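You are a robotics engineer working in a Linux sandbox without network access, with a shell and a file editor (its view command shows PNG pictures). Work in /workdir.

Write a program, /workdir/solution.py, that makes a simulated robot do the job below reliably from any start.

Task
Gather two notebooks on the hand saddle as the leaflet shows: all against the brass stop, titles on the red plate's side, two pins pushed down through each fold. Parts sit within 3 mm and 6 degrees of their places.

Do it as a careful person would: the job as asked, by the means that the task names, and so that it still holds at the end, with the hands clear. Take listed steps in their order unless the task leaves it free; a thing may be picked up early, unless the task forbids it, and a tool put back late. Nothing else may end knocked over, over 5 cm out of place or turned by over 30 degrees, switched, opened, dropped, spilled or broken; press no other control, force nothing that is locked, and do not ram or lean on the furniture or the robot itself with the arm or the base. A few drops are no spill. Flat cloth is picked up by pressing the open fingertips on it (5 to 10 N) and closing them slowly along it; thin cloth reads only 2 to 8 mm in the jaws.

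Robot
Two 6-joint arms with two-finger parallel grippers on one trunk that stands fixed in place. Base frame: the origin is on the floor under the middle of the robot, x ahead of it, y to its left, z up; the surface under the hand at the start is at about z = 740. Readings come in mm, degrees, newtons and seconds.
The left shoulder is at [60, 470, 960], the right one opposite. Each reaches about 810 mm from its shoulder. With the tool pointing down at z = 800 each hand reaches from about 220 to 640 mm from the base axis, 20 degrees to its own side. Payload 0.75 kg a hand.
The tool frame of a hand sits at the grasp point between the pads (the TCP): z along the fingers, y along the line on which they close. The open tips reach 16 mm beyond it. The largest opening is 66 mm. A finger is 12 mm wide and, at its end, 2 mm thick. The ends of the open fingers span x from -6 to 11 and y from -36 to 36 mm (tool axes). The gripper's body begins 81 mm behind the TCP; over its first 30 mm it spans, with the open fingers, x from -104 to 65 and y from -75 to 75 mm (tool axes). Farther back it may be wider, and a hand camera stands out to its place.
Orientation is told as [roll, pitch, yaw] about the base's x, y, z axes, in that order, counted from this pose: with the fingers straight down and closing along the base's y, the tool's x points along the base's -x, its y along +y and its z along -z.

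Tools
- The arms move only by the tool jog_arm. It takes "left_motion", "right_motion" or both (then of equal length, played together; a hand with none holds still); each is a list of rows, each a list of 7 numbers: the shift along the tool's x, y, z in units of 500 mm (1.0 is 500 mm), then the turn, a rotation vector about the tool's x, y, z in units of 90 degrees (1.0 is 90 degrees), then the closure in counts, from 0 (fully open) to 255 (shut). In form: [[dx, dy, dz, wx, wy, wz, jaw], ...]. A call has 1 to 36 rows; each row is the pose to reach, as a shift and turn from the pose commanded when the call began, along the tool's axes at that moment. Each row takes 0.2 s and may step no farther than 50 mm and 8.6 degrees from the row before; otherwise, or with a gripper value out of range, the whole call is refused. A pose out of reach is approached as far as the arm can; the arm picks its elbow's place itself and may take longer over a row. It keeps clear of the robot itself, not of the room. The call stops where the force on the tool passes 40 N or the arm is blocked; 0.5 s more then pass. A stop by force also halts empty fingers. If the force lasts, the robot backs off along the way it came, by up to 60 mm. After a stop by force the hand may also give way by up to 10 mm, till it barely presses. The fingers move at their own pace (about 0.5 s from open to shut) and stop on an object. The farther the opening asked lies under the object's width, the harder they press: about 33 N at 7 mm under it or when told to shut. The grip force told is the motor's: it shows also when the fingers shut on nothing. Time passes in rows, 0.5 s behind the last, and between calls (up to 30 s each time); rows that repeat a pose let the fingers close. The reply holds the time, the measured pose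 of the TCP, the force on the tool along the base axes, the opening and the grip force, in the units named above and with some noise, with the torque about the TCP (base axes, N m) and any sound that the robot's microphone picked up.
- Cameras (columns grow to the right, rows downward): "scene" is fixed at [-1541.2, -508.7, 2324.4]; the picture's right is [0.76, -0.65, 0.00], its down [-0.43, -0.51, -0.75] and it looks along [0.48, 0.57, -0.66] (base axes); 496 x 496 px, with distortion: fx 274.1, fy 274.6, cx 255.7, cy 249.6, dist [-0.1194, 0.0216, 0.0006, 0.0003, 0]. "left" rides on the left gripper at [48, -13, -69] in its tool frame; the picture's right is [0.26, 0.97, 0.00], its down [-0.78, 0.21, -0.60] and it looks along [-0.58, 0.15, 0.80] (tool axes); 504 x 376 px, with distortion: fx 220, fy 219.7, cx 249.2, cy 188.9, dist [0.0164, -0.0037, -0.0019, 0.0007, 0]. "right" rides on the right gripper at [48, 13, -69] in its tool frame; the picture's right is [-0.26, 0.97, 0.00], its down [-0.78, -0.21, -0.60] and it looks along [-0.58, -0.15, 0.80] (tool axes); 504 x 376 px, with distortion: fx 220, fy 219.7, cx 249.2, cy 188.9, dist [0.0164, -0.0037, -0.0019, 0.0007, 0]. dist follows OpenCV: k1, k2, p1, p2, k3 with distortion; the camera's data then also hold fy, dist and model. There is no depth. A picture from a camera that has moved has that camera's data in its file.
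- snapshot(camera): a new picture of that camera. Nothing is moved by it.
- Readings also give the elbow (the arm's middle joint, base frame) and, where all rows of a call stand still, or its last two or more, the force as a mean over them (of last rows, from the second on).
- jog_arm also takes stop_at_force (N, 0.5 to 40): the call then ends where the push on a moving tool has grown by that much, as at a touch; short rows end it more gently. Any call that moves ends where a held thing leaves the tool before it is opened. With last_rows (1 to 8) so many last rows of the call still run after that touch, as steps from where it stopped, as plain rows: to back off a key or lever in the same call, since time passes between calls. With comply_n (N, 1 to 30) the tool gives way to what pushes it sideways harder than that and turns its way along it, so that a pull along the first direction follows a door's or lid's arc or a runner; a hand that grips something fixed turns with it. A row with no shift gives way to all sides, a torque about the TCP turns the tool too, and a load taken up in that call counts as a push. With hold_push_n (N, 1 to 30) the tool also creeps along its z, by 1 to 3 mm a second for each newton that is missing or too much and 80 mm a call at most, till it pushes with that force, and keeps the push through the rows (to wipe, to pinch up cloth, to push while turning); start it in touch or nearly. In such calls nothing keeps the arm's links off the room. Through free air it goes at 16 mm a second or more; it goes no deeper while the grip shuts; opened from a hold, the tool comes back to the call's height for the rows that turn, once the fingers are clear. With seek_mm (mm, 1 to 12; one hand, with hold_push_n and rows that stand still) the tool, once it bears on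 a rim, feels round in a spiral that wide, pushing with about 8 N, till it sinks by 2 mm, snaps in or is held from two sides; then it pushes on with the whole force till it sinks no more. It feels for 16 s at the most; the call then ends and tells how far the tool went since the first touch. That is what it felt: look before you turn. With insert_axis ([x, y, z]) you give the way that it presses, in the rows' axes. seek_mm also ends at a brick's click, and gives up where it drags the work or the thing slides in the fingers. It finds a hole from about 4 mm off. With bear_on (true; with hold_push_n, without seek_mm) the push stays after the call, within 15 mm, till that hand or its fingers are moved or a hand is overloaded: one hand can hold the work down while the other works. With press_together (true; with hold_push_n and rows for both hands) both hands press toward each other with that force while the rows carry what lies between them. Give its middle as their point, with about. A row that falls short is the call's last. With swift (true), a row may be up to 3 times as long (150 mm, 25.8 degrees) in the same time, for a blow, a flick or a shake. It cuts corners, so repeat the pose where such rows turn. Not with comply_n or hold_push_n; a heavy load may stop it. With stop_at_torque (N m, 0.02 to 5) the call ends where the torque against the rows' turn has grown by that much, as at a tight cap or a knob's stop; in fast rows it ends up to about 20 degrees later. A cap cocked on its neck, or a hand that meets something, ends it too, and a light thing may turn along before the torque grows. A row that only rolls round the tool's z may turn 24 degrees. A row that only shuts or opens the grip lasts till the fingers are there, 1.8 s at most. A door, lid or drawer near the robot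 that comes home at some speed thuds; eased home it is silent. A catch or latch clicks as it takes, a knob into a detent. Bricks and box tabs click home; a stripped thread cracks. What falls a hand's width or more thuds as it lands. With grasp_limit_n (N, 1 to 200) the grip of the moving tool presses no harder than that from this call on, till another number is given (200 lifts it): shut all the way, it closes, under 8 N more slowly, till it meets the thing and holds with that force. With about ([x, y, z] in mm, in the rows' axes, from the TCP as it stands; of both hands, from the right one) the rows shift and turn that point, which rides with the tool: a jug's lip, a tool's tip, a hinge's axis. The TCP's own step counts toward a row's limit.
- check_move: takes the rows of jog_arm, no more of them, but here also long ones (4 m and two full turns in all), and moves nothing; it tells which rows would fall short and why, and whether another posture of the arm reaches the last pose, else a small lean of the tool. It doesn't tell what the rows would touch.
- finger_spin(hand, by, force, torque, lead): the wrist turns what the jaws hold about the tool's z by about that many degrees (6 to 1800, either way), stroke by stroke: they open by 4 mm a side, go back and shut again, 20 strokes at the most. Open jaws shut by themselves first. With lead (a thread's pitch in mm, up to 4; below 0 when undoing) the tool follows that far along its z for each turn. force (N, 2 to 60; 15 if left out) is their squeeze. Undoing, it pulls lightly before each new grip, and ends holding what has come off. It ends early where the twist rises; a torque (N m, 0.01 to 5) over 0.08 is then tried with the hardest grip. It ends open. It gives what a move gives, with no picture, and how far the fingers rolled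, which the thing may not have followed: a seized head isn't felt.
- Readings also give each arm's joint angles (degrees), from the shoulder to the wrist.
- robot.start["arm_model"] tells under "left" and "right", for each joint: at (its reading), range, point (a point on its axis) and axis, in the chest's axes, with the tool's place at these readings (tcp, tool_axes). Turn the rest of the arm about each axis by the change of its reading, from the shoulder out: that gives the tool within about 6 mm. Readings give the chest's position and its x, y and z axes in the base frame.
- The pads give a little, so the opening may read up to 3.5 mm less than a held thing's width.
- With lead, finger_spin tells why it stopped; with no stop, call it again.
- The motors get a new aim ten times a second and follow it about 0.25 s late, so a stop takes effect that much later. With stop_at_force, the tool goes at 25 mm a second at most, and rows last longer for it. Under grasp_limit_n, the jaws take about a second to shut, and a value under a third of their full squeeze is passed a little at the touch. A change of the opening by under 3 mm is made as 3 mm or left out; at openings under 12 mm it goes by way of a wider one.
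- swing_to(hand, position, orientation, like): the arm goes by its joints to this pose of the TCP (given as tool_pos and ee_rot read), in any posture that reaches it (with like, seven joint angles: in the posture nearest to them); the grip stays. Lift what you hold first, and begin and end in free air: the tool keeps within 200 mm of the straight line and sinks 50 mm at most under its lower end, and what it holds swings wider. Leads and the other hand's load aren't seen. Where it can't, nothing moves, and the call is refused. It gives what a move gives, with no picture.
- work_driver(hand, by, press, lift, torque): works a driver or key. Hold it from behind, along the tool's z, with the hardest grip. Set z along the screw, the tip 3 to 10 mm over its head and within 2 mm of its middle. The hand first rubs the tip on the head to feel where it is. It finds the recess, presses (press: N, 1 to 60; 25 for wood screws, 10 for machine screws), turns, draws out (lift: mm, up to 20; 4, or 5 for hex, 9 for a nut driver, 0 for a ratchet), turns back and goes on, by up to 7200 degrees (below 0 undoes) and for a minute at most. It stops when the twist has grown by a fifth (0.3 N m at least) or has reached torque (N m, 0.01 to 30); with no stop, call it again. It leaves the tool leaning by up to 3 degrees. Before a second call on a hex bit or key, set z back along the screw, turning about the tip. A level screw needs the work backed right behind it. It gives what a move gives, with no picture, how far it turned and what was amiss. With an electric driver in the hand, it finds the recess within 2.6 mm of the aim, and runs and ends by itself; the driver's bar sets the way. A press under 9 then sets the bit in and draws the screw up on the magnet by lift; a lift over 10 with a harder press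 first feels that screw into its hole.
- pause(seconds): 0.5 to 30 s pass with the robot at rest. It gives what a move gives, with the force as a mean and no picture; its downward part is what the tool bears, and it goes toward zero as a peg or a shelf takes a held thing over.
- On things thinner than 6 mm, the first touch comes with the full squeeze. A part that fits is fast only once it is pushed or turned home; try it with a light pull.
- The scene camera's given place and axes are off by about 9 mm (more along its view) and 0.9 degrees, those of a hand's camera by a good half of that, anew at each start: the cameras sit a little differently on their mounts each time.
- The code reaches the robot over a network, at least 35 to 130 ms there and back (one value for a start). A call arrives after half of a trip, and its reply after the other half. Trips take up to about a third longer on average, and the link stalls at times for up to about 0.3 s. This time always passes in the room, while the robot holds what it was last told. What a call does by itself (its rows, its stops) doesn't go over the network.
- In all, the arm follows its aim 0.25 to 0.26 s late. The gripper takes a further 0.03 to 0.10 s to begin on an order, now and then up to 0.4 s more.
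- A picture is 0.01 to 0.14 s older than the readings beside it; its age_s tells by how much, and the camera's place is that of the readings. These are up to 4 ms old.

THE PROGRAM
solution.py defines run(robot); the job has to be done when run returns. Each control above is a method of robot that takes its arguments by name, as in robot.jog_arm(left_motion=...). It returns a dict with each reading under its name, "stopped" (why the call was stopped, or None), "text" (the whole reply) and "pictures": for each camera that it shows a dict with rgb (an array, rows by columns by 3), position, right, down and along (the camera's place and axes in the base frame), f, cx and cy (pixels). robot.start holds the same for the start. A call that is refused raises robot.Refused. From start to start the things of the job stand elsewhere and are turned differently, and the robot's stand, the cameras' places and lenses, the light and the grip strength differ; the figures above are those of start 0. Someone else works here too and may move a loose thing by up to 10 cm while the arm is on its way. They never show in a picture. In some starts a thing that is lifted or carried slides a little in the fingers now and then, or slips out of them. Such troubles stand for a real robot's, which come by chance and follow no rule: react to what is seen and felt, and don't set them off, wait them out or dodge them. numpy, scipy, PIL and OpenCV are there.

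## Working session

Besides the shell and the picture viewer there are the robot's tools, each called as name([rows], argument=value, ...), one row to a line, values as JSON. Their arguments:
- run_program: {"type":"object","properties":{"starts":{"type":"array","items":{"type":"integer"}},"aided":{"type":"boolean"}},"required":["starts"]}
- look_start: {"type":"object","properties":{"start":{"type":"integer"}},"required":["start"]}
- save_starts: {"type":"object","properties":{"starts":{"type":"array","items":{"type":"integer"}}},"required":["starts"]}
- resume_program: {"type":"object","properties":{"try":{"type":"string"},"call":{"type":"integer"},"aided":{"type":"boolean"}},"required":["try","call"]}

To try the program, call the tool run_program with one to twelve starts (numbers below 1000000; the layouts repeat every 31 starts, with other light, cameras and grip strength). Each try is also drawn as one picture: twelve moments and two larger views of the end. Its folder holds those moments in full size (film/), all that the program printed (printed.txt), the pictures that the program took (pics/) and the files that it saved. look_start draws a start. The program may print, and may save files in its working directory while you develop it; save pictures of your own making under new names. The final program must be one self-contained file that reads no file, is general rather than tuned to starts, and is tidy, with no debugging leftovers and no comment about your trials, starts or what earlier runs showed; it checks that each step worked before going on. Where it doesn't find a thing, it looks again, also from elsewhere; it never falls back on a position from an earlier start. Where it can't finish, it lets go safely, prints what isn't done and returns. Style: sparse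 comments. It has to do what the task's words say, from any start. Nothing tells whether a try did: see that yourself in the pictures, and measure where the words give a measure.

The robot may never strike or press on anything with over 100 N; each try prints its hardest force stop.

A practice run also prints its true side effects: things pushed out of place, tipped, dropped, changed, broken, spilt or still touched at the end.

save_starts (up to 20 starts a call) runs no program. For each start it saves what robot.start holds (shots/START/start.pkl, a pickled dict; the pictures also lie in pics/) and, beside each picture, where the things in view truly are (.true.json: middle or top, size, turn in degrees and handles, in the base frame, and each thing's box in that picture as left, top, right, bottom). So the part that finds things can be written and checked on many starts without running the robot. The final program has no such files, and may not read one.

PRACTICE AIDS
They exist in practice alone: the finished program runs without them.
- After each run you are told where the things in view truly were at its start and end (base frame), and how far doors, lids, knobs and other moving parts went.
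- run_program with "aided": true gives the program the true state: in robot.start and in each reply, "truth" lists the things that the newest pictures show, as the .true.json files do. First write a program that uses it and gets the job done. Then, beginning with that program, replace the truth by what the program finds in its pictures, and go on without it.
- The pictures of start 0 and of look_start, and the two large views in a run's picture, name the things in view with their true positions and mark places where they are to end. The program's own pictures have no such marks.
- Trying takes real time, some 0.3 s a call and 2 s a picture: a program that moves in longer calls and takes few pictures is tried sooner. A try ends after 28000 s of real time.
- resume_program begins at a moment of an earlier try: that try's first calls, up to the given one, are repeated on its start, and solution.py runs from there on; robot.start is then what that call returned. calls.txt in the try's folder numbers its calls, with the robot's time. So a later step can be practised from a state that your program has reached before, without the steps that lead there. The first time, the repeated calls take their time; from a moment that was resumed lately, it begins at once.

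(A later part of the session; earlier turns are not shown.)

```bash
cd /workdir && ls && wc -l src/*.py && cp -r src src_v8 && cat src/e_job.py
```

```text
dev
pics
runs
shots
solution.py
src
src_v3
src_v4
src_v5
src_v6
src_v7
start0
stats.py
   295 src/a_geom.py
   661 src/b_vision.py
   305 src/c_motion.py
   235 src/d_plan.py
   623 src/e_job.py
  2119 total

# ---------------------------------------------------------------- the job

LAYERS = (("white", "white"), ("yellow", "yellow"), ("blue", "blue"), ("teal", "purple"))
STOCK = ([("board", "wood"), ("saddle", "steel")] + [("section", colour) for pair in LAYERS[:3] for colour in pair]
         + [("cover", colour) for colour in LAYERS[3]] + [("pin", "red")] * 4)
SEAT_HEIGHTS = (41.0, 45.0, 49.0, 53.0)
FOLD_CENTRE = STOP_HALF + FOLD_LENGTH / 2
OVERHANG = 154.8 - STOP_HALF - FOLD_LENGTH
HOLES = [half * (FOLD_CENTRE + out) for out in (-FOLD_HOLE, FOLD_HOLE) for half in (1, -1)]
HOLE_Z, PIN_SEAT_Z = SEAT_HEIGHTS[-1] + FOLD_HEIGHT, 157.0
FULL_GRIP, FOLD_GRIP, SPINE = 200, 4, 4.1
PLATE = grid((-146, -48), (-56, -40), (12.6, 14))
SURE, LIKELY = 1.15, 0.9

# Doubts about a pose: three turns, then three shifts.
LOOSE = {"board": (0.03, 0.03, 3, 10, 10, 0.1), "saddle": (0.05, 0.05, 2, 4, 4, 0.1), "pin": (2, 2, 0, 3, 3, 1),
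         "section": (3, 2, 2, 3, 3, 2), "cover": (3, 2, 2, 3, 3, 2)}
ASTRIDE = (0.2, 0.1, 0.1, 2.5, 0.15, 0.1)
FOLD_SLIDE, PIN_SLIDE = (1.2, 1.2, 0.3, 1, 0.1, 0.4), (0.7, 0.7, 0, 0.2, 0.2, 0.3)


def outlooks(hand, variant):
    g, (dx, dy, yaw) = SIDE[hand], ((0, 0, 0), (-30, -45, -35), (15, 40, 30))[variant % 3]
    return [within_reach(hand, pointing((x + dx, (y + dy) * g, z), (turned + yaw) * g, lean), 585)
            for x, y, z, turned, lean in ((330, 300, 1090, 5, -10), (480, 330, 1080, 5, -15),
                                          (400, 330, 1080, -70, -10), (370, 90, 1050, -10, 0))]


def parking(hand):
    return pointing((300, 430 * SIDE[hand], 1080), -72 * SIDE[hand], -10)


class Job:
    def __init__(self, robot):
        self.robot, self.scene = robot, Scene(STOCK)
        self.arms = {hand: Arm(robot, self.scene, hand) for hand in HANDS}
        self.board, self.saddle, *self.parts = self.scene.things
        self.stacks, self.pins, self.holes = {-1: [], 1: []}, [], list(HOLES)
        self.rounds, self.levels, self.plan, self.pin_lean = 0, dict.fromkeys(HANDS, 0.0), NO_PLAN, None

    @property
    def done(self):
        return self.stacks[-1] + self.stacks[1] + self.pins

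    def loose(self, colour=None):
        busy = self.done + [arm.held for arm in self.arms.values()]
        return [t for t in self.parts if t not in busy and colour in (None, t.colour)]

    def on_saddle(self, thing):
        return inv(self.scene.frame(self.saddle)) @ self.scene.frame(thing)

    def other(self, arm):
        return self.arms[HANDS[arm.hand == "left"]]

    def look(self, arm, thing=None, spread=None, others=()):
        expect(arm.holds or not arm.held, f"the {arm.held} slipped out")
        view = arm.snap()
        self.scene.observe(view, [thing])
        note(*odd(self, thing))
        if thing:
            self.scene.track(view, thing, spread, others)
        return view

    def park(self, arm):
        if np.linalg.norm(arm.tool[:3, 3] - parking(arm.hand)[:3, 3]) > 60:
            arm.travel(parking(arm.hand), 1.2)

    def take_over(self, hand):
        self.park(self.other(self.arms[hand]))
        return self.arms[hand]

    # ------------------------------------------------------------ finding

    def look_round(self):
        scene, views = self.scene, []
        for arm in (arm for arm in self.arms.values() if not arm.held):
            own = []
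            if arm.opening < OPEN - 2:
                arm.grip(OPEN)
            for m in outlooks(arm.hand, self.rounds):
                arm.swing(m)
                own.append(arm.snap())
            arm.swing(parking(arm.hand))
            if arm.hand not in scene.mounts:
                scene.mounts[arm.hand] = fit_mount(own, arm.nominal_mount)
                for view in own:
                    view.mask_fingers(scene.mounts[arm.hand])
            views += own
        self.rounds += 1
        return views

    def assign(self, things, found):
        """Gives the best of the found poses to the things that were nearest to them."""
        found = [item for item in distinct(found, 18 if things[0].kind == "pin" else 38) if item[0] > LIKELY][:len(things)]
        ways = np.array([np.linalg.norm(t.local[:3, 3] - m[:3, 3]) ** 0.5 for t in things for _, m in found])
        for thing in things:
            thing.score = 0.0
        for i, j in zip(*linear_sum_assignment(ways.reshape(len(things), -1))):
            thing, (things[i].score, m) = things[i], found[j]
            agreement = m[:3, 0] @ thing.local[:3, 0]
            thing.facing *= abs(agreement) > 0.7
            self.scene.put(thing, m @ turn(2, 180 * (agreement < 0)), LOOSE[thing.kind])

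    def locate(self, views):
        """Finds the saddle and all loose things anew."""
        scene, doubt = self.scene, self.scene.cov.copy()
        for view in views:
            scene.observe(view, scene.things[1:])
        for view in views:
            scene.aim(view)
        scene.cov, centre = doubt, self.board.local[:2, 3]
        tops = ("steel", *(stack[-1].colour for stack in self.stacks.values() if stack))
        self.assign([self.saddle], search(views, "saddle", tops, centre, 1))
        saddle, bare = scene.frame(self.saddle), [scene.masked(view, self.done) for view in views]
        for kind, colour in dict.fromkeys((t.kind, t.colour) for t in self.loose()):
            things = self.loose(colour)
            found = search(bare, kind, colour, centre, len(things), BOARD_Z + PIN_LENGTH * (kind == "pin"))
            for place in self.next_places(colour):
                m = saddle @ place
                found.append(refine(views, template(kind, colour), (*m[:2, 3], heading(m)), m[2, 3], 5, True))
            self.assign(things, found)
        self.sort_pins(bare)
        for view in views:
            scene.observe(view, [t for t in self.parts if not t.score])
        for thing in [t for t in self.loose() if t.kind == "cover"] + ([] if self.done else [self.saddle]):
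            for view in views:
                scene.aim(view)
                scene.judge_facing(view, thing)
            if thing.facing < 0:
                scene.turn_round(thing)

    def sort_pins(self, views):
        """Tells the pins that stand in their blocks from those that have strayed, and looks for these."""
        scene, pins = self.scene, self.loose("red")
        for pin in pins:
            pin.stray = pin.score < LIKELY + 0.1
            pin.block = pin.block if pin.stray else pin.local
        strays = [pin for pin in pins if pin.stray]
        if strays and self.pin_lean is not None:
            views = [scene.masked(view, [pin for pin in pins if not pin.stray]) for view in views]
            for view in views:
                view.blank([apply(inv(view.camera) @ scene.frame(self.saddle), PLATE)], 3)
            self.assign(strays, stray_heads(views, self.board.local[:2, 3], len(strays)))

    def next_places(self, colour):
        """Where on the saddle a fold of this colour may have landed."""
        return [shift(half * (FOLD_CENTRE + gap), 0, SEAT_HEIGHTS[len(stack)]) for half, stack in self.stacks.items()
                for gap in (3, 25, 50) if len(stack) < len(LAYERS) and LAYERS[len(stack)][half > 0] == colour]

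    def survey(self):
        """Looks over the board, and from further places while anything is in doubt."""
        scene, views, first = self.scene, [], not self.rounds
        wanted = [self.saddle] + ([] if any(arm.held for arm in self.arms.values()) else self.loose())
        for _ in range(3):
            views += self.look_round()
            now = dict(scene.readings)
            if first:
                scene.reset()
                scene.put(self.board, find_board(scene, views), LOOSE["board"])
            self.locate(views)
            scene.readings.update(now)
            note("survey", [round(t.facing, 1) for t in scene.things if t.kind in ("saddle", "cover")], [round(t.score, 1) for t in scene.things[1:]])
            if all(t.score > SURE and (t.facing > 0.8 or t.kind in ("section", "pin")) for t in wanted):
                break
        if not self.saddle.score:
            raise Impasse("the saddle is not to be seen")

    def confirm_saddle(self, arm):
        """Judges by the last picture or, where that leaves a doubt, by one of the parked hand."""
        def verdict():
            samples = sum(t.samples for t in things)
            note("saddle", samples, round(sum(t.samples * t.support for t in things) / max(samples, 1), 2))
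            return np.sign(sum(t.samples * (t.support - 0.5) for t in things)) * (samples >= 30)

        things = [self.saddle] + [stack[-1] for stack in self.stacks.values() if stack and stack[-1].tracked]
        first = verdict()
        if first <= 0:
            self.look(self.other(arm))
            expect((verdict() or first) >= 0, "the saddle is not where it was")

    # ------------------------------------------------------------ folds

    def seat(self, fold, half):
        """The fold's place in the saddle's frame; a section may face either way."""
        turned = fold.kind == "section" and self.on_saddle(fold)[0, 0] < 0
        return shift(half * FOLD_CENTRE, 0, SEAT_HEIGHTS[len(self.stacks[half])]) @ turn(2, 180 * turned)

    def gap(self, fold, half):
        return half * self.on_saddle(fold)[0, 3] - FOLD_CENTRE

    def goals(self, fold, half):
        """Where to let go with a leaf grasp, whose finger needs the end to overhang, and with a spine grasp.

        For the sake of reach the fold may be rolled; a rolled leaf is let go from higher up.
        """
        def goal(gap, roll, pivot, rise, flip):
            return seat @ shift(half * gap, 0, pivot + rise) @ turn(0, roll) @ turn(2, flip) @ shift(z=-pivot)

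        seat = self.scene.frame(self.saddle) @ shift(*self.seat(fold, half)[:3, 3])
        flips = (0,) if fold.kind == "cover" else (0, 180)
        return ([(extra + (roll / 10) ** 2, goal(gap, roll, 25, 7 + 1.5 * abs(roll), flip))
                 for gap, extra in ((32, 0), (48, 1.5)) for roll in range(-24, 25, 8) for flip in flips],
                [(extra + (roll / 6) ** 2, goal(gap, roll, FOLD_HEIGHT, 0, flip))
                 for gap, extra in ((3, 0), (24, 1), (42, 2)) for roll in range(-18, 19, 6) for flip in flips])

    def sight(self, arm, fold, scale=1.0, others=()):
        view = self.look(arm, fold, scale * np.array(ASTRIDE if fold.parent else (1, 1, 1, 2, 2, 1)), others)
        check("pick", self, fold)
        expect(fold.support > 0.6, f"the {fold} is not where it was")
        if fold.kind == "cover":
            self.scene.judge_facing(view, fold)
            note("facing", round(fold.facing, 1))
            expect(fold.facing > 0, f"the {fold} faces the other way")

    def approach(self, arm, fold, plan):
        """Brings the open fingers to both sides of the ridge or of a leaf."""
        arm.open_to(plan.grasps.opening)
        arm.travel(self.scene.frame(fold) @ backed(plan, 65))
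        for distance, speed in ((27, 0.4), (0, 0.3)):
            self.sight(arm, fold)
            expect(arm.go(self.scene.frame(fold) @ backed(plan, distance), speed), f"the way to the {fold} is blocked")

    def pinch(self, arm, fold, grasp):
        """Closes lightly on the very spine, as the slanted leaves squeeze out of a grip. The opening tells the depth."""
        for attempt in range(12):
            self.sight(arm, fold, 0.5)
            spine, level = self.scene.frame(fold) @ grasp, self.levels[arm.hand]
            arm.trim(raised(spine, level), tolerance=(1.5, 1.5, 0.5))
            arm.grip(0, FOLD_GRIP)
            height = (apply(arm.tool, TIP) - apply(spine, TIP))[2]
            depth = max((arm.opening - SPINE) / (2 * SLOPE), -3)
            note("pinch", round(level, 1), f"{height:.1f}:{arm.opening}")
            if SPINE - 0.55 - 0.05 * attempt < arm.opening < SPINE + 0.5 + 0.04 * attempt:
                return
            better = 0.6 * (height + depth - level)
            self.levels[arm.hand] = np.clip(level + (better if arm.opening > SPINE else min(better, 0)), -6, 6)
            arm.grip(16)
        raise Trouble(f"the fingers find no hold on the {fold}")

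    def lift_by_leaf(self, arm, fold, grasp):
        self.sight(arm, fold)
        arm.trim(self.scene.frame(fold) @ grasp, tolerance=(1.2, 1.2, 2.5))
        arm.grip(0, FULL_GRIP)
        note("leaf", arm.opening)
        self.take(arm, fold, arm.tool, apply(grasp, TIP), (1.5, 1, 1.5, 1, 0.5, 1))
        arm.go(raised(arm.tool, 8), 0.15)

    def lift_by_spine(self, arm, fold, grasp):
        """Takes a fold up; its spine swivels to lie flat between the fingers."""
        for _ in range(5):
            self.pinch(arm, fold, grasp)
            closed = arm.tool
            arm.go(raised(closed, 8), 0.1)
            note("lifted", arm.opening)
            if arm.opening > SPINE - 1:
                point = (apply(grasp, TIP)[0], 0, FOLD_HEIGHT - PINCH_DEPTH)
                self.take(arm, fold, closed, point, (3, 2, 2, 1.5, 0.5, 1.5))
                swivel = Rotation.from_rotvec(0.8 * np.cross((0, 1, 0), fold.local[1, :3]) * np.sign(fold.local[1, 1]))
                fold.local = fold.local @ shift(*point) @ pose(swivel.as_matrix()) @ inv(shift(*point))
                return
            if arm.opening > 1.6:
                arm.go(closed, 0.1, free=False)
            arm.grip(16)
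        raise Trouble(f"the {fold} does not stay in the fingers")

    def take(self, arm, thing, tool, point, spread):
        """Notes that the fingers, at this pose, have centred a point of the thing between them."""
        thing.origin = self.scene.frame(thing)
        local = inv(tool) @ thing.origin
        local[1, 3] -= apply(local, point)[1]
        self.scene.put(thing, local, spread, arm.hand)
        arm.held, arm.width = thing, arm.opening

    def release(self, arm, place, parent=None):
        thing, arm.held = arm.held, None
        self.scene.put(thing, place, np.zeros(6), parent)
        arm.grip(PIN_OPENING if thing.kind == "pin" else self.plan.grasps.opening)

    def watch_fold(self, arm, fold):
        self.look(arm, fold, FOLD_SLIDE)
        check("held", self, fold)
        expect(fold.support > 0.5, f"the {fold} has shifted in the fingers")

    def hang(self, arm, fold, half, plan):
        saddle = self.scene.frame(self.saddle)
        planned, slant = inv(saddle) @ plan.goal, (inv(saddle) @ plan.tool)[:3, :3]
        wide, top = abs(planned[0, 3]) - FOLD_CENTRE, apply(planned, (0, 0, FOLD_HEIGHT))
        hover = self.seat(fold, half)[2, 3] + HOVER - planned[2, 3]

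        def tool(gap, height):
            rot = slant @ fold.local[:3, :3]
            rot = Rotation.from_rotvec(np.cross(rot[:, 0], planned[:3, 0])).as_matrix() @ rot
            ridge = pose(rot, top + (half * (gap - wide), 0, height))
< truncated lines 316-353 >
...USHES, WORST)
        note("slide plan", fold, plan.hand, round(plan.cost, 1), describe(plan.grasp))
        expect(plan.hand, f"the {fold} cannot be reached")
        arm, room = self.take_over(plan.hand), seat[2, 3] + FOLD_HEIGHT - RIDGE_Z
        depth = min(room / 2, 6)

        def tool(gap, rise=0.0):
            return scene.frame(self.saddle) @ shift(half * gap, 0, rise - depth) @ seat @ plan.grasp

        def pushed(gap):
            """Moves the fingertips in to this gap and tells how far short they stay."""
            before = self.gap(fold, half)
            arm.go(tool(gap), 0.15, free=False)
            short = half * ((arm.tool - tool(gap))[:3, 3] @ scene.frame(self.saddle)[:3, 0])
            scene.put(fold, shift(half * np.clip(gap + short, 0.3, before)) @ seat, (0, 0, 0, 1.5, 0, 0), self.saddle)
            return short, [half * seat[0, 0] * (before - self.gap(fold, half))]

        arm.open_to(0)
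        arm.travel(tool(max(self.gap(fold, half) + 12, OVERHANG + 8), 30))
        self.sight(arm, fold)
        for _ in range(4):
            expect(arm.go(tool(max(self.gap(fold, half) + 7, OVERHANG + 4)), 0.3), f"the way to the {fold} is blocked")
            self.sight(arm, fold)
            if self.gap(fold, half) > OVERHANG + 6:
                self.sight(arm, fold, others=pushed(OVERHANG + 4)[1])
            arm.trim(tool(OVERHANG + 4), tolerance=(1.5, 1.5, max(room / 2 - 1.5, 0.8)), tries=6)
            z0 = ((arm.tool - tool(0))[2, 3])
            short, unmoved = pushed(-2.5)
            z1 = ((arm.tool - tool(0))[2, 3])
            arm.go(tool(OVERHANG + 4, 25), 0.4, free=False)
            self.sight(arm, fold, others=unmoved)
            note("pushed", f"{depth:.1f} z{z0:.1f}/{z1:.1f} short {short:.1f} gap {self.gap(fold, half):.1f}")
            if self.gap(fold, half) < 1.2:
                break
            depth = np.clip(depth + (-1 if short > 8 else 1) * (self.gap(fold, half) > 4), -1, room + 1)
        arm.go(raised(arm.tool, 30), 0.6)

    def set_down(self, arm, place):
        thing = arm.held
        arm.travel(raised(place @ inv(thing.local), 30))
        self.look(arm, thing, FOLD_SLIDE)
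        arm.go(raised(place @ inv(thing.local), 1), 0.2, free=False)
        self.release(arm, place)
        arm.follow(line(arm.tool, raised(arm.tool, 60)) if thing.kind == "pin" else self.draw_back(arm), 0.5)
        self.look(arm, thing, (1, 1, 3, 4, 4, 1))
        check("set", self, thing)

    def route(self, fold, half):
        """The best plan for a fold, and whether it leads straight to the saddle or to a better place on the board."""
        planner, start, goals = Planner(self.scene, fold), self.scene.frame(fold), self.goals(fold, half)
        direct = planner.direct(start, goals)
        relay = planner.relay(start, goals, min(direct.cost - 1.5, WORST)) if direct.cost > 5 else NO_PLAN
        return (relay, False) if relay.hand else (direct, True)

    def carry(self, fold, half):
        plan, direct = self.route(fold, half)
        note("plan", fold, half, plan.hand, round(plan.cost, 1), direct, "LEAF" if plan.grasps is LEAVES else "SPINE", describe(plan.grasp), plan.hand and untwist(inv(self.scene.frame(self.saddle)) @ plan.goal))
        expect(plan.hand, f"the {fold} cannot be reached")
        arm, self.plan = self.take_over(plan.hand), plan
        self.approach(arm, fold, plan)
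        (self.lift_by_leaf if plan.grasps is LEAVES else self.lift_by_spine)(arm, fold, plan.grasp)
        arm.go(raised(arm.tool, 40), 0.6)
        self.watch_fold(arm, fold)
        if direct:
            self.hang(arm, fold, half, plan)
        else:
            self.set_down(arm, plan.goal)

    def gather(self, fold, half):
        """Brings a fold nearer to its place; tells whether it is there."""
        expect(fold.score, f"the {fold} is not to be seen standing")
        off, gap = untwist(inv(self.seat(fold, half)) @ self.on_saddle(fold)), self.gap(fold, half)
        astride = np.abs(off[:3]).max() < 4 and np.abs(off[4:]).max() < 3.5 and -3 < gap < 70
        if astride and gap < 1.5 and fold.parent is self.saddle:
            return True
        (self.slide if astride else self.carry)(fold, half)

    # ------------------------------------------------------------ pins

    def inspect(self, pin):
        """Finds out from close by how a stray pin lies."""
        scene, head, views = self.scene, apply(self.scene.frame(pin), (0, 0, -PIN_HEAD / 2)), []
        arm = self.take_over(min(HANDS, key=lambda hand: np.linalg.norm(head - shoulder(hand))))
        arm.open_to(OPEN)
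        for _ in range(2):
            taken = [unit(view.camera[:3, 3] - head) for view in views]
            post = viewpoint(scene, arm.hand, head, lambda d: 6 * (1 - d[:, 2]) + sum(60 * np.maximum(d @ t - 0.75, 0) for t in taken),
                             150, scene.solids([pin]))
            expect(post is not None, "a fallen pin cannot be looked at")
            arm.travel(post)
            views.append(self.look(arm))
        for view in views:
            scene.aim(view)
        before, results = scene.state(), []
        for top, m in pin_poses(views, head):
            scene.restore(before)
            scene.put(pin, m, (3, 3, 0, 1.5, 1.5, 1.5))
            for view in views:
                scene.fit(view, [pin])
                top += pin.support
            results.append((top, scene.state()))
        top, state = max(results, key=lambda result: result[0])
        scene.restore(state)
        note("inspect", [round(r[0], 1) for r in results], scene.frame(pin)[:3, 3], scene.frame(pin)[:3, 2] * 10)
        check("stray", self, pin)
        expect(top > 2.5, "a fallen pin is not to be made out")

    def pick_pin(self, arm, pin, take):
        scene = self.scene
        grasp = inv(pin_frame(scene, pin)) @ take

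        def tool(height):
            return raised(pin_frame(scene, pin) @ grasp, height)

        scene.put(pin, pin_frame(scene, pin), (3, 3, 0, 3, 3, 2 if pin.stray else 0.7))
        arm.open_to(PIN_OPENING)
        arm.travel(tool(60))
        for height, spread in ((28, 1), (0, 1), (None, 0.5)):
            self.look(arm, pin, (spread, spread, 0, spread, spread, spread if pin.stray else 0.1))
            check("pick", self, pin)
            expect(pin.support > 0.55, "a pin is not where it was")
            if height is not None:
                expect(arm.go(tool(height), 0.4), "the way to a pin is blocked")
        arm.trim(tool(-1.5 * pin.stray), tolerance=(0.8, 0.8, 1 if pin.stray else 2))
        arm.grip(0, FULL_GRIP)
        note("grip", arm.opening)
        expect(8 < arm.opening < 27, "the fingers missed a pin")
        self.take(arm, pin, arm.tool, (0, 0, -PIN_GRIP_DEPTH), (3, 3, 0, 1, 1, 1))
        arm.go(raised(arm.tool, 40), 0.2)
        self.look(arm, pin, PIN_SLIDE)
        check("held", self, pin)

    def insert(self, arm, x, push):
        scene, pin, helper = self.scene, arm.held, self.other(arm)

        def hole():
            return apply(scene.frame(self.saddle), (x, 0, HOLE_Z))

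        def tool(height, out=0.0):
            """Holds the pin upright with its tip this far along the way that it will sink, and out from the stop."""
            held, way = push @ pin.local, arm.sink_axes(hole())[2]
            upright = Rotation.from_rotvec(np.cross(held[:3, 2], (0, 0, 1))).as_matrix() @ held[:3, :3]
            arc = max(height + 2, 0) * way * (1, 1, 0) / way[2]
            aside = out * np.sign(x) * scene.frame(self.saddle)[:3, 0]
            return pose(upright, hole() + aside + arc + (0, 0, PIN_LENGTH + height)) @ inv(pin.local)

        def point():
            return apply(pin.local, (0, 0, -PIN_LENGTH))

        def watch(tag):
            """The tip's offset from the hole, in the saddle's axes."""
            self.look(arm, pin, PIN_SLIDE)
            if post is not None:
                self.look(helper, pin, np.multiply(PIN_SLIDE, 0.5))
            note(tag, pin.shaft_seen, "tip", apply(self.on_saddle(pin), (0, 0, -PIN_LENGTH)) - (x, 0, HOLE_Z), arm.force[2], truerr(self, pin))
            return apply(self.on_saddle(pin), (0, 0, -PIN_LENGTH)) - (x, 0, HOLE_Z)

        arm.travel(tool(30))
        self.look(arm, pin, np.multiply(PIN_SLIDE, 2))
        self.confirm_saddle(arm)
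        own = unit(((push @ scene.mounts[arm.hand])[:3, 3] - hole()) * (1, 1, 0))
        post = viewpoint(scene, helper.hand, hole() + (0, 0, 12), lambda d: (d @ own / 0.3) ** 2 + ((d[:, 2] - 0.35) / 0.25) ** 2,
                         160, arm_solids(arm.hand, tool(0)) + arm_solids(arm.hand, tool(-42)))
        if post is not None:
            helper.open_to(OPEN)
            helper.travel(post)
            self.look(helper, pin, PIN_SLIDE)
        out = 0.5
        for attempt in range(9):
            expect(attempt < 8, "a pin does not find its hole")
            arm.go(tool(9, out), 0.2)
            for _ in range(8):
                height = watch("near")[2]
                miss = apply(tool(height, out), point()) - apply(arm.tool, point())
                if np.linalg.norm(miss) < 0.8 and 1.5 < height < 15:
                    break
                arm.trim(tool(8, out), point(), (0.55, 0.55, 5), 8, arm.sink_axes(hole()))
            arm.sink(apply(arm.tool, point())[2] - hole()[2] + 12)
            off = watch("sunk")
            entered = off[2] < -2.5 and abs(off[1]) < 2.9 and abs(off[0]) < 4.5
            if entered and off[2] < -6:
                arm.go(tool(-23, out / 2), 0.1, free=False)
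                if watch("deep")[2] < -14.5:
                    break
            note("MISS", entered, out)
            # A lower fold that holds the pin up can only lie farther from the stop.
            out = (out + 0.9) % 2.8 if entered else out / 2
        for height in (-30, -47):
            arm.go(tool(height), 0.1, free=False)
        self.release(arm, shift(x, 0, PIN_SEAT_Z), self.saddle)
        arm.go(raised(arm.tool, 35), 0.4)
        self.look(arm, pin, (1, 1, 0, 0.7, 0.7, 1.5))
        check("done", self, pin)
        arm.go(raised(arm.tool, 30), 0.6)
        expect(pin.support > 0.55 and np.linalg.norm(pin.local[:3, 3] - (x, 0, PIN_SEAT_Z)) < 4, "a pin is not down in its hole")
        return pin

    def fasten(self):
        """Sets a pin into the first open hole; a stray pin goes first, into the hole that suits it."""
        scene = self.scene
        seats = {x: scene.frame(self.saddle) @ shift(x, 0, PIN_SEAT_Z) for x in self.holes}
        arm = next((arm for arm in self.arms.values() if arm.held), None)
        if arm:
            push = best_pin_grasp(scene, arm.hand, arm.held, seats[self.holes[0]], self.pin_lean, 50, 12)[1]
            expect(push is not None, "a hole cannot be reached")
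        else:
            pins = [t for t in self.loose("red") if t.score]
            expect(pins, "no pin is to be seen")
            strays = [t for t in pins if t.stray][:1]
            for pin in strays:
                self.inspect(pin)
                for x, seat in seats.items():
                    if np.linalg.norm(scene.frame(pin)[:3, 3] - seat[:3, 3]) < 3:
                        return self.pinned(pin, x)
            plans = {x: plan_pin(scene, strays or pins, seats[x]) for x in (self.holes if strays else self.holes[:1])}
            self.holes.sort(key=lambda x: plans[x][0] if x in plans else np.inf)
            cost, hand, pin, lean, take, push = plans[self.holes[0]]
            note("pin plan", self.holes[0], hand, round(cost, 1), hand and describe(inv(scene.frame(self.saddle)) @ push))
            expect(hand, "a pin or its hole cannot be reached")
            arm, self.pin_lean = self.take_over(hand), lean
            self.pick_pin(arm, pin, take)
        return self.pinned(self.insert(arm, self.holes[0], push), self.holes[0])

    def pinned(self, pin, x):
        self.scene.put(pin, shift(x, 0, PIN_SEAT_Z), (1, 1, 0, 0.5, 0.5, 0.5), self.saddle)
        self.pins.append(pin)
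        self.holes = [other for other in HOLES if other in self.holes and other != x]
        return True

    # ------------------------------------------------------------ the whole

    def free_hands(self, keep=()):
        """Puts back what the hands still hold, but for the kinds to keep, and parks them."""
        for arm in sorted(self.arms.values(), key=lambda arm: bool(arm.held)):
            if arm.held and not arm.holds:
                self.release(arm, self.scene.frame(arm.held))
            elif arm.held and arm.held.kind not in keep:
                self.set_down(arm, arm.held.origin)
            elif not arm.held and arm.opening < PIN_OPENING - 2:
                arm.grip(PIN_OPENING)
            self.park(arm)
        for thing in self.loose():
            if thing.parent:
                self.scene.put(thing, self.scene.frame(thing), LOOSE[thing.kind])

    def persist(self, step, *arguments):
        """Repeats a step till it is done; after a mishap everything is looked for again."""
        mishaps = []
        for _ in range(12):
            try:
                if mishaps and mishaps[-1]:
                    self.free_hands(keep=("pin",))
                    self.survey()
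                    mishaps.append(None)
                if step(*arguments):
                    return
            except (Trouble, self.robot.Refused) as trouble:
                note("TROUBLE", trouble)
                mishaps.append(trouble)
        raise Impasse(next((trouble for trouble in mishaps[::-1] if trouble), "a fold does not come up to the stop"))

    def effort(self, folds, half):
        plans = [self.route(fold, side) for fold, side in zip(folds, (half, -half))]
        return sum(plan.cost + 3 * (not direct) for plan, direct in plans)

    def work(self):
        self.arms["right"].swing(parking("right"))
        self.survey()
        left_half = 1 if self.scene.frame(self.saddle)[1, 0] > 0 else -1
        for layer, colours in enumerate(LAYERS):
            for half in (left_half, -left_half)[::1 if layer % 2 else -1]:
                folds = sorted(self.loose(colours[half > 0]), key=lambda t: -t.local[1, 3] * half * left_half)
                if len(folds) == 2 and self.effort(folds, half) > 15:
                    folds = min(folds, folds[::-1], key=lambda order: self.effort(order, half))
                self.persist(self.gather, folds[0], half)
                self.stacks[half].append(folds[0])
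        while self.holes:
            self.persist(self.fasten)


def run(robot):
    job = Job(robot)
    try:
        job.work()
    except Exception as reason:
        note(traceback.format_exc()) if not isinstance(reason, Impasse) else 0
        print(f"Not done, as {reason}. Still to place:", ", ".join(str(t) for t in job.parts if t not in job.done))
    for _ in range(3):
        try:
            return job.free_hands()
        except (Trouble, robot.Refused) as reason:
            print(f"The hands are not clear yet, as {reason}.")
```

```bash
cd /workdir && sed -n 308,358p src/e_job.py && cat src/d_plan.py
```

```text
                arm.go(tool(gap, height), 0.25, free=False)
        self.release(arm, shift(half * np.clip(self.gap(fold, half), 0.5, 60)) @ self.seat(fold, half), self.saddle)
        self.leave(arm, fold, half)

    def draw_back(self, arm):
        """The way out of the last grasp on a fold."""
        out = arm.tool @ shift(z=-35 * (self.plan.grasps is LEAVES))
        return line(arm.tool, out) + line(out, raised(out, 50))[1:]

    def leave(self, arm, fold, half):
        """Rises from a fold on the saddle and looks where it has come to rest."""
        self.scene.loosen(self.saddle, (0, 0, 0.2, 1.2, 0.5, 0))
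        for lower in self.stacks[half]:
            lower.tracked = False
        way = self.draw_back(arm)
        inward = pose(pos=-half * 35 * (self.plan.grasps is not LEAVES) * self.scene.frame(self.saddle)[:3, 0]) @ way[-1]
        arm.follow(way + line(way[-1], inward)[1:], 0.5)
        self.look(arm, fold, ASTRIDE)
        check("left", self, fold)
        expect(fold.support > 0.55, f"the {fold} did not settle on the saddle")

    def slide(self, fold, half):
        """Pushes a fold that hangs on the saddle up to the stop; the fingertips pass just over the saddle's end."""
        scene, seat = self.scene, self.seat(fold, half)
        plan = Planner(scene, fold).carry(scene.frame(fold), [(0, scene.frame(self.saddle) @ seat)], PUSHES, WORST)
        note("slide plan", fold, plan.hand, round(plan.cost, 1), describe(plan.grasp))
        expect(plan.hand, f"the {fold} cannot be reached")
        arm, room = self.take_over(plan.hand), seat[2, 3] + FOLD_HEIGHT - RIDGE_Z
        depth = min(room / 2, 6)

        def tool(gap, rise=0.0):
            return scene.frame(self.saddle) @ shift(half * gap, 0, rise - depth) @ seat @ plan.grasp

        def pushed(gap):
            """Moves the fingertips in to this gap and tells how far short they stay."""
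            before = self.gap(fold, half)
            arm.go(tool(gap), 0.15, free=False)
            short = half * ((arm.tool - tool(gap))[:3, 3] @ scene.frame(self.saddle)[:3, 0])
            scene.put(fold, shift(half * np.clip(gap + short, 0.3, before)) @ seat, (0, 0, 0, 1.5, 0, 0), self.saddle)
            return short, [half * seat[0, 0] * (before - self.gap(fold, half))]

        arm.open_to(0)
        arm.travel(tool(max(self.gap(fold, half) + 12, OVERHANG + 8), 30))
        self.sight(arm, fold)
        for _ in range(4):
            expect(arm.go(tool(max(self.gap(fold, half) + 7, OVERHANG + 4)), 0.3), f"the way to the {fold} is blocked")
            self.sight(arm, fold)
            if self.gap(fold, half) > OVERHANG + 6:
                self.sight(arm, fold, others=pushed(OVERHANG + 4)[1])
            arm.trim(tool(OVERHANG + 4), tolerance=(1.5, 1.5, max(room / 2 - 1.5, 0.8)), tries=6)
            z0 = ((arm.tool - tool(0))[2, 3])

# ---------------------------------------------------------------- choosing grasps

PINCH_DEPTH, FOLD_OPENING, LEAF_OPENING = 3.0, 36.0, 12.0
HOVER, WORST = 108.0, 36.0
BOARD_PLACES = np.array([standing(*row, 0) for row in grid(np.arange(-330, 331, 30), np.arange(-120, 121, 10), np.arange(0, 180, 22.5))
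                         if (np.abs(apply(standing(*row), FOLD_RIM)[:, :2]) < (412, 152)).all()])
Grasps = namedtuple("Grasps", "takes holds costs opening risk")
Plan = namedtuple("Plan", "cost hand grasps grasp goal tool")
NO_PLAN = Plan(np.inf, None, None, None, None, None)


def strain(hand, tools, margin=0):
    """How awkward each tool pose is; infinite where the arm cannot take it."""
    q, reach = joints(hand, tools), stretch(hand, tools) + margin
    room = np.minimum(q - JOINT_LOW, JOINT_HIGH - q).min(-1)
    cost = (np.maximum(reach - 575, 0) / 16) ** 2 + (np.maximum(20 - room, 0) / 10) ** 2
    return np.where((reach < REACH) & (room > 6), cost, np.inf)


def spine_grasps():
    """Tool poses in a fold's frame, as it is taken and as it is then held, and what speaks against each.

    The fingers lean along the ridge, so that one corner of each meets the spine.
    """
    rows = grid(np.arange(20, 61, 5), np.arange(-12, 13, 4), (-5, 0, 5), (1, -1), (1, -1))
    poses = [[shift(offset, 0, FOLD_HEIGHT - PINCH_DEPTH) @ turn(0, across * share) @ turn(1, along * way)
              @ turn(2, 90 - 90 * side) @ DOWN @ shift(*-TIP + (4.9 * side * way, 0, 0))
              for along, across, offset, way, side in rows] for share in (1, 0)]
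    return Grasps(*np.array(poses), (((rows[:, :3] - (28, 0, 0)) / (22, 5, 3)) ** 2).sum(1) + 2, FOLD_OPENING, 1.2)


def leaf_grasps():
    """Grasps on both faces of one leaf, at an end of the fold; one finger reaches under the leaf."""
    takes, costs, fingers = [], [], finger_points(LEAF_OPENING, 25)
    for end, leaf, side, lean, depth, overlap in grid((1, -1), (1, -1), (1, -1), (25, 32, 40, 50, 60, 70), (40, 50, 60, 70), (5, 9)):
        ridge = shift(z=FOLD_HEIGHT - 1.5)
        take = (ridge @ turn(0, 20 * leaf) @ shift(end * (FOLD_LENGTH / 2 - overlap), 0, -depth) @ turn(1, end * lean)
                @ turn(2, 90 - 90 * side * end) @ DOWN @ shift(*-TIP - (4.9 * side, 0, 0)))
        beyond = Obstacles([(ridge @ turn(0, -20 * leaf), hull(grid((-70, 70), (-0.6, 0.6), (-90, 1.5))))])
        if beyond.distance(apply(take, fingers)) > 2.5:
            takes.append(take)
            costs.append(((lean - 42) / 24) ** 2 + ((depth - 58) / 25) ** 2 + (9 - overlap) / 3 + (1 - side) / 2)
    return Grasps(np.array(takes), np.array(takes), np.array(costs), LEAF_OPENING, 0.3)


def end_pushes():
    """Poses in which the lowest corner of the shut fingertips meets an end of the ridge."""
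    rows = grid((1, -1), (1, -1), (-25, 0, 25), (5, 15, 25, 35), np.arange(-40, 51, 10))
    poses = np.array([shift(end * FOLD_LENGTH / 2, 0, FOLD_HEIGHT) @ turn(2, yaw) @ turn(1, end * out)
                      @ pointing((0, 0, 0), 90 * side, lean) @ shift(*-TIP - (np.clip(lean / 4, -4.9, 4.9), 2.3 * end * side, 0))
                      for end, side, yaw, out, lean in rows])
    return Grasps(poses, poses, (((rows[:, 2:] - (0, 15, 30)) / (22, 14, 28)) ** 2).sum(1), 0.0, 0.0)


LEAVES, PINCHES, PUSHES = leaf_grasps(), spine_grasps(), end_pushes()


def backed(plan, distance):
    """The plan's grasp, drawn back along the way by which the fingers come."""
    return plan.grasp @ shift(z=-distance) if plan.grasps is LEAVES else raised(plan.grasp, distance)


def clearance(hand, tool, opening, obstacles, others):
    """Least room round the hand: the body to everything, the fingers to all but what they work on."""
    body = np.r_[apply(tool, BODY), arm_points(hand, tool)]
    return min(obstacles.distance(body) - 4, others.distance(apply(tool, finger_points(opening))))


def crowding(room):
    return np.inf if room < 5 else (max(18 - room, 0) / 7) ** 2


def cheapest(plans):
    return min(plans, key=lambda plan: plan.cost, default=NO_PLAN)


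def toil(hand, grasps, starts, goals):
    """The cost of carrying a fold between these tool poses."""
    turned = np.abs(joints(hand, goals) - joints(hand, starts)).max(-1)
    return grasps.risk * (np.linalg.norm((goals - starts)[..., :3, 3], axis=-1) + turned) / 110


class Planner:
    """Chooses hand and grasp for carrying one fold. A goal is a pair of a cost and the fold's pose."""

    def __init__(self, scene, fold):
        saddle = scene.things[1]
        self.scene, self.fold, self.stop = scene, fold, scene.frame(saddle)[:3, 3]
        self.all, self.own = Obstacles(scene.solids([fold])), Obstacles([(np.eye(4), fold.shape.hulls[0])])
        self.beside = Obstacles([solid for solid in scene.solids([fold] + [t for t in scene.things if t.parent is saddle])
                                 if solid[1] is not saddle.shape.hulls[1]])

    def crowding(self, hand, grasps, place, grasp):
        room = clearance(hand, place @ grasp, grasps.opening, self.all, self.all if grasps is LEAVES else self.beside)
        return crowding(room) + crowding(self.own.distance(apply(grasp, BODY)) + 2)

    def strain(self, hand, grasps, place):
        """The cost of each grasp at a place. On the saddle only the outer end is free."""
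        cost = strain(hand, place @ grasps.holds)
        if place[2, 3] < BOARD_Z + 20:
            return cost
        stop = apply(inv(place), self.stop)[0]
        cost += grasps.risk * np.minimum(strain(hand, raised(place, BOARD_Z + 50 + HOVER - place[2, 3]) @ grasps.holds), 4)
        if grasps is not PINCHES:
            return np.where(grasps.holds[:, 0, 3] * stop > 0, np.inf, cost)
        return cost + 1.2 * (grasps.holds[:, 0, 0] * stop < 0)

    def carry(self, start, goals, grasps, bound):
        options = []
        for hand in HANDS:
            takes = start @ grasps.takes
            pick = grasps.costs + strain(hand, takes)
            for extra, goal in goals if pick.min() < bound else ():
                costs = pick + extra + self.strain(hand, grasps, goal) + toil(hand, grasps, takes, goal @ grasps.holds)
                options += [(costs[k], hand, k, goal) for k in np.flatnonzero(costs < bound)]
        best, picks = NO_PLAN._replace(cost=bound), {}
        for cost, hand, k, goal in sorted(options, key=lambda option: option[0])[:2500]:
            if cost >= best.cost:
                break
            if (hand, k) not in picks:
                picks[hand, k] = self.crowding(hand, grasps, start, grasps.takes[k])
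            if cost + picks[hand, k] < best.cost:
                cost += picks[hand, k] + self.crowding(hand, grasps, goal, grasps.holds[k])
                best = cheapest([best, Plan(cost, hand, grasps, grasps.takes[k], goal, goal @ grasps.holds[k])])
        return best if best.hand else NO_PLAN

    def direct(self, start, goals, bound=WORST):
        """The better of a leaf grasp and a spine grasp, each with its own list of goals."""
        leaf = self.carry(start, goals[0], LEAVES, bound)
        return cheapest([leaf, self.carry(start, goals[1], PINCHES, min(bound, leaf.cost))])

    def guess(self, places, goals):
        """Rough costs of carrying between each of the places and the goals."""
        guesses = np.full(len(places), np.inf)
        ends = [[self.beside.distance(apply(place, grid([end], (-12, 12), (60, 90)))) for place in places] for end in (-105, 105)]
        tight = (np.maximum(22 - np.array(ends), 0) / 9) ** 2
        for (grasps, options), hand in itertools.product(zip((LEAVES, PINCHES), goals), HANDS):
            table = np.array([extra + grasps.costs + self.strain(hand, grasps, goal) for extra, goal in options])
            for k in np.argsort(table.min(0))[:160]:
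                goal = options[table[:, k].argmin()][1]
                cost = table[:, k].min()
                cost += self.crowding(hand, grasps, goal, grasps.holds[k]) if cost < WORST else 0
                if cost < WORST:
                    tools = places @ grasps.holds[k]
                    cost += strain(hand, tools) + toil(hand, grasps, goal @ grasps.holds[k], tools)
                    guesses = np.minimum(guesses, cost + tight[int(grasps.holds[k, 0, 3] > 0)] * (grasps is LEAVES))
        return guesses

    def relay(self, start, goals, bound=WORST):
        """The way to a free place on the board from which the fold can reach a goal; the cost is that of both ways."""
        board = self.scene.things[0]
        rest = Obstacles([solid for solid in self.scene.solids([self.fold, board]) if solid[1] is not TABLE])
        places = self.scene.frame(board) @ BOARD_PLACES
        rooms = np.array([rest.distance(apply(place, FOLD_RIM)) for place in places])
        places, rooms = np.concatenate([places[rooms > 7], places[rooms > 7] @ turn(2, 180)]), np.tile(rooms[rooms > 7], 2)
        guesses = self.guess(places, [[(0, start)]] * 2) + self.guess(places, goals) + (np.maximum(30 - rooms, 0) / 14) ** 2
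        best = NO_PLAN._replace(cost=bound)
        for _ in range(16):
            if guesses.min(initial=np.inf) >= best.cost:
                break
            place = places[guesses.argmin()]
            guesses[(np.linalg.norm((places - place)[:, :3, 3], axis=1) < 25) & (places[:, :3, 0] @ place[:3, 0] > 0.97)] = np.inf
            first = self.direct(start, [[(0, place)]] * 2, best.cost)
            if first.hand:
                best = cheapest([best, first._replace(cost=first.cost + self.direct(place, goals, best.cost - first.cost).cost)])
        return best if best.hand else NO_PLAN


PIN_OPENING = 30.0
PIN_GRIP_DEPTH = 12.0


def pin_grasp(azimuth, lean):
    """Tool pose in a pin's frame; the wrist leans toward the azimuth, the camera below it."""
    return shift(z=-PIN_GRIP_DEPTH) @ turn(2, azimuth + 180) @ DOWN @ turn(1, -lean) @ shift(*-TIP)


PIN_LEANS, AZIMUTHS = np.arange(10, 86, 5), np.arange(0, 360, 10)
PIN_GRASPS = np.array([[pin_grasp(azimuth, lean) for azimuth in AZIMUTHS] for lean in PIN_LEANS])


def best_pin_grasp(scene, hand, pin, place, row, rise, margin):
    """Cost and tool pose for holding a pin at this place, and up to rise above it, with one of the leans."""
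    tools, rest = place @ PIN_GRASPS[row], Obstacles(scene.solids([pin]))
    beside = Obstacles(scene.solids([pin] + [t for t in scene.things if t.kind in FOLDS and t.parent]))
    costs = np.maximum(strain(hand, tools, margin), strain(hand, raised(tools, rise), margin))
    costs = costs + stretch(hand, tools) / 60 - min(stretch(hand, tools)) / 60
    best = (np.inf, None)
    for k in np.argsort(costs):
        if costs[k] >= best[0]:
            break
        room = clearance(hand, raised(tools[k], 3 * (place[2, 2] < 0.5)), PIN_OPENING, rest, beside) + 3
        best = min(best, (costs[k] + crowding(room), tools[k]), key=lambda option: option[0])
    return best


def pin_frame(scene, pin):
    """A pin's pose; one that stands in its block counts as upright."""
    return scene.frame(pin) if pin.stray else shift(*scene.frame(pin)[:3, 3])


def plan_pin(scene, pins, seat):
    """The cheapest cost, hand, pin, lean and tool poses for taking it and for pushing it into the seat."""
    best = (np.inf, None, None, None, None, None)
    for hand in HANDS:
        for row, lean in enumerate(PIN_LEANS):
            cost, push = best_pin_grasp(scene, hand, None, seat, row, 50, 12)
            cost += ((lean - 20) / 20) ** 2
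            for pin in pins if cost < best[0] else ():
                more, take = best_pin_grasp(scene, hand, pin, pin_frame(scene, pin), row, 25, 0)
                if cost + more < best[0]:
                    best = (cost + more, hand, pin, row, take, push)
    return best


def viewpoint(scene, hand, target, wish, distance, solids=()):
    """A free tool pose whose camera sees the target, from about the direction that wish rates lowest."""
    rows = grid(np.arange(0, 360, 15), (12, 24, 38, 52, 66, 80, 89), (0.85, 1, 1.25, 1.6, 2), np.arange(0, 360, 30))
    aim = Rotation.from_euler("ZYZ", np.c_[rows[:, 0], 270 - rows[:, 1], rows[:, 3]], degrees=True).as_matrix()
    toward = -aim[:, :, 2]
    cameras = np.tile(np.eye(4), (len(rows), 1, 1))
    cameras[:, :3, :3], cameras[:, :3, 3] = aim @ turn(0, -10)[:3, :3], target + toward * rows[:, 2:3] * distance
    tools = cameras @ inv(scene.mounts[hand])
    costs = wish(toward) + strain(hand, tools) + (np.log(rows[:, 2]) / 0.3) ** 2
    costs += np.linalg.norm(joints(hand, tools) - scene.readings[hand], axis=1) / 120 + 1.5 * (tools[:, 2, 2] > -0.35)
    obstacles = Obstacles(scene.solids() + list(solids))
    screens, points = Obstacles(list(solids)) if solids else None, np.r_[BODY, finger_points(OPEN)]
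    for k in np.argsort(costs)[:min(np.isfinite(costs).sum(), 1500)]:
        if obstacles.distance(np.r_[apply(tools[k], points), arm_points(hand, tools[k])]) < 32:
            continue
        if screens and screens.distance(np.linspace(cameras[k, :3, 3], target, 15)[:-2]) < 6:
            continue
        return tools[k]
    return None
```

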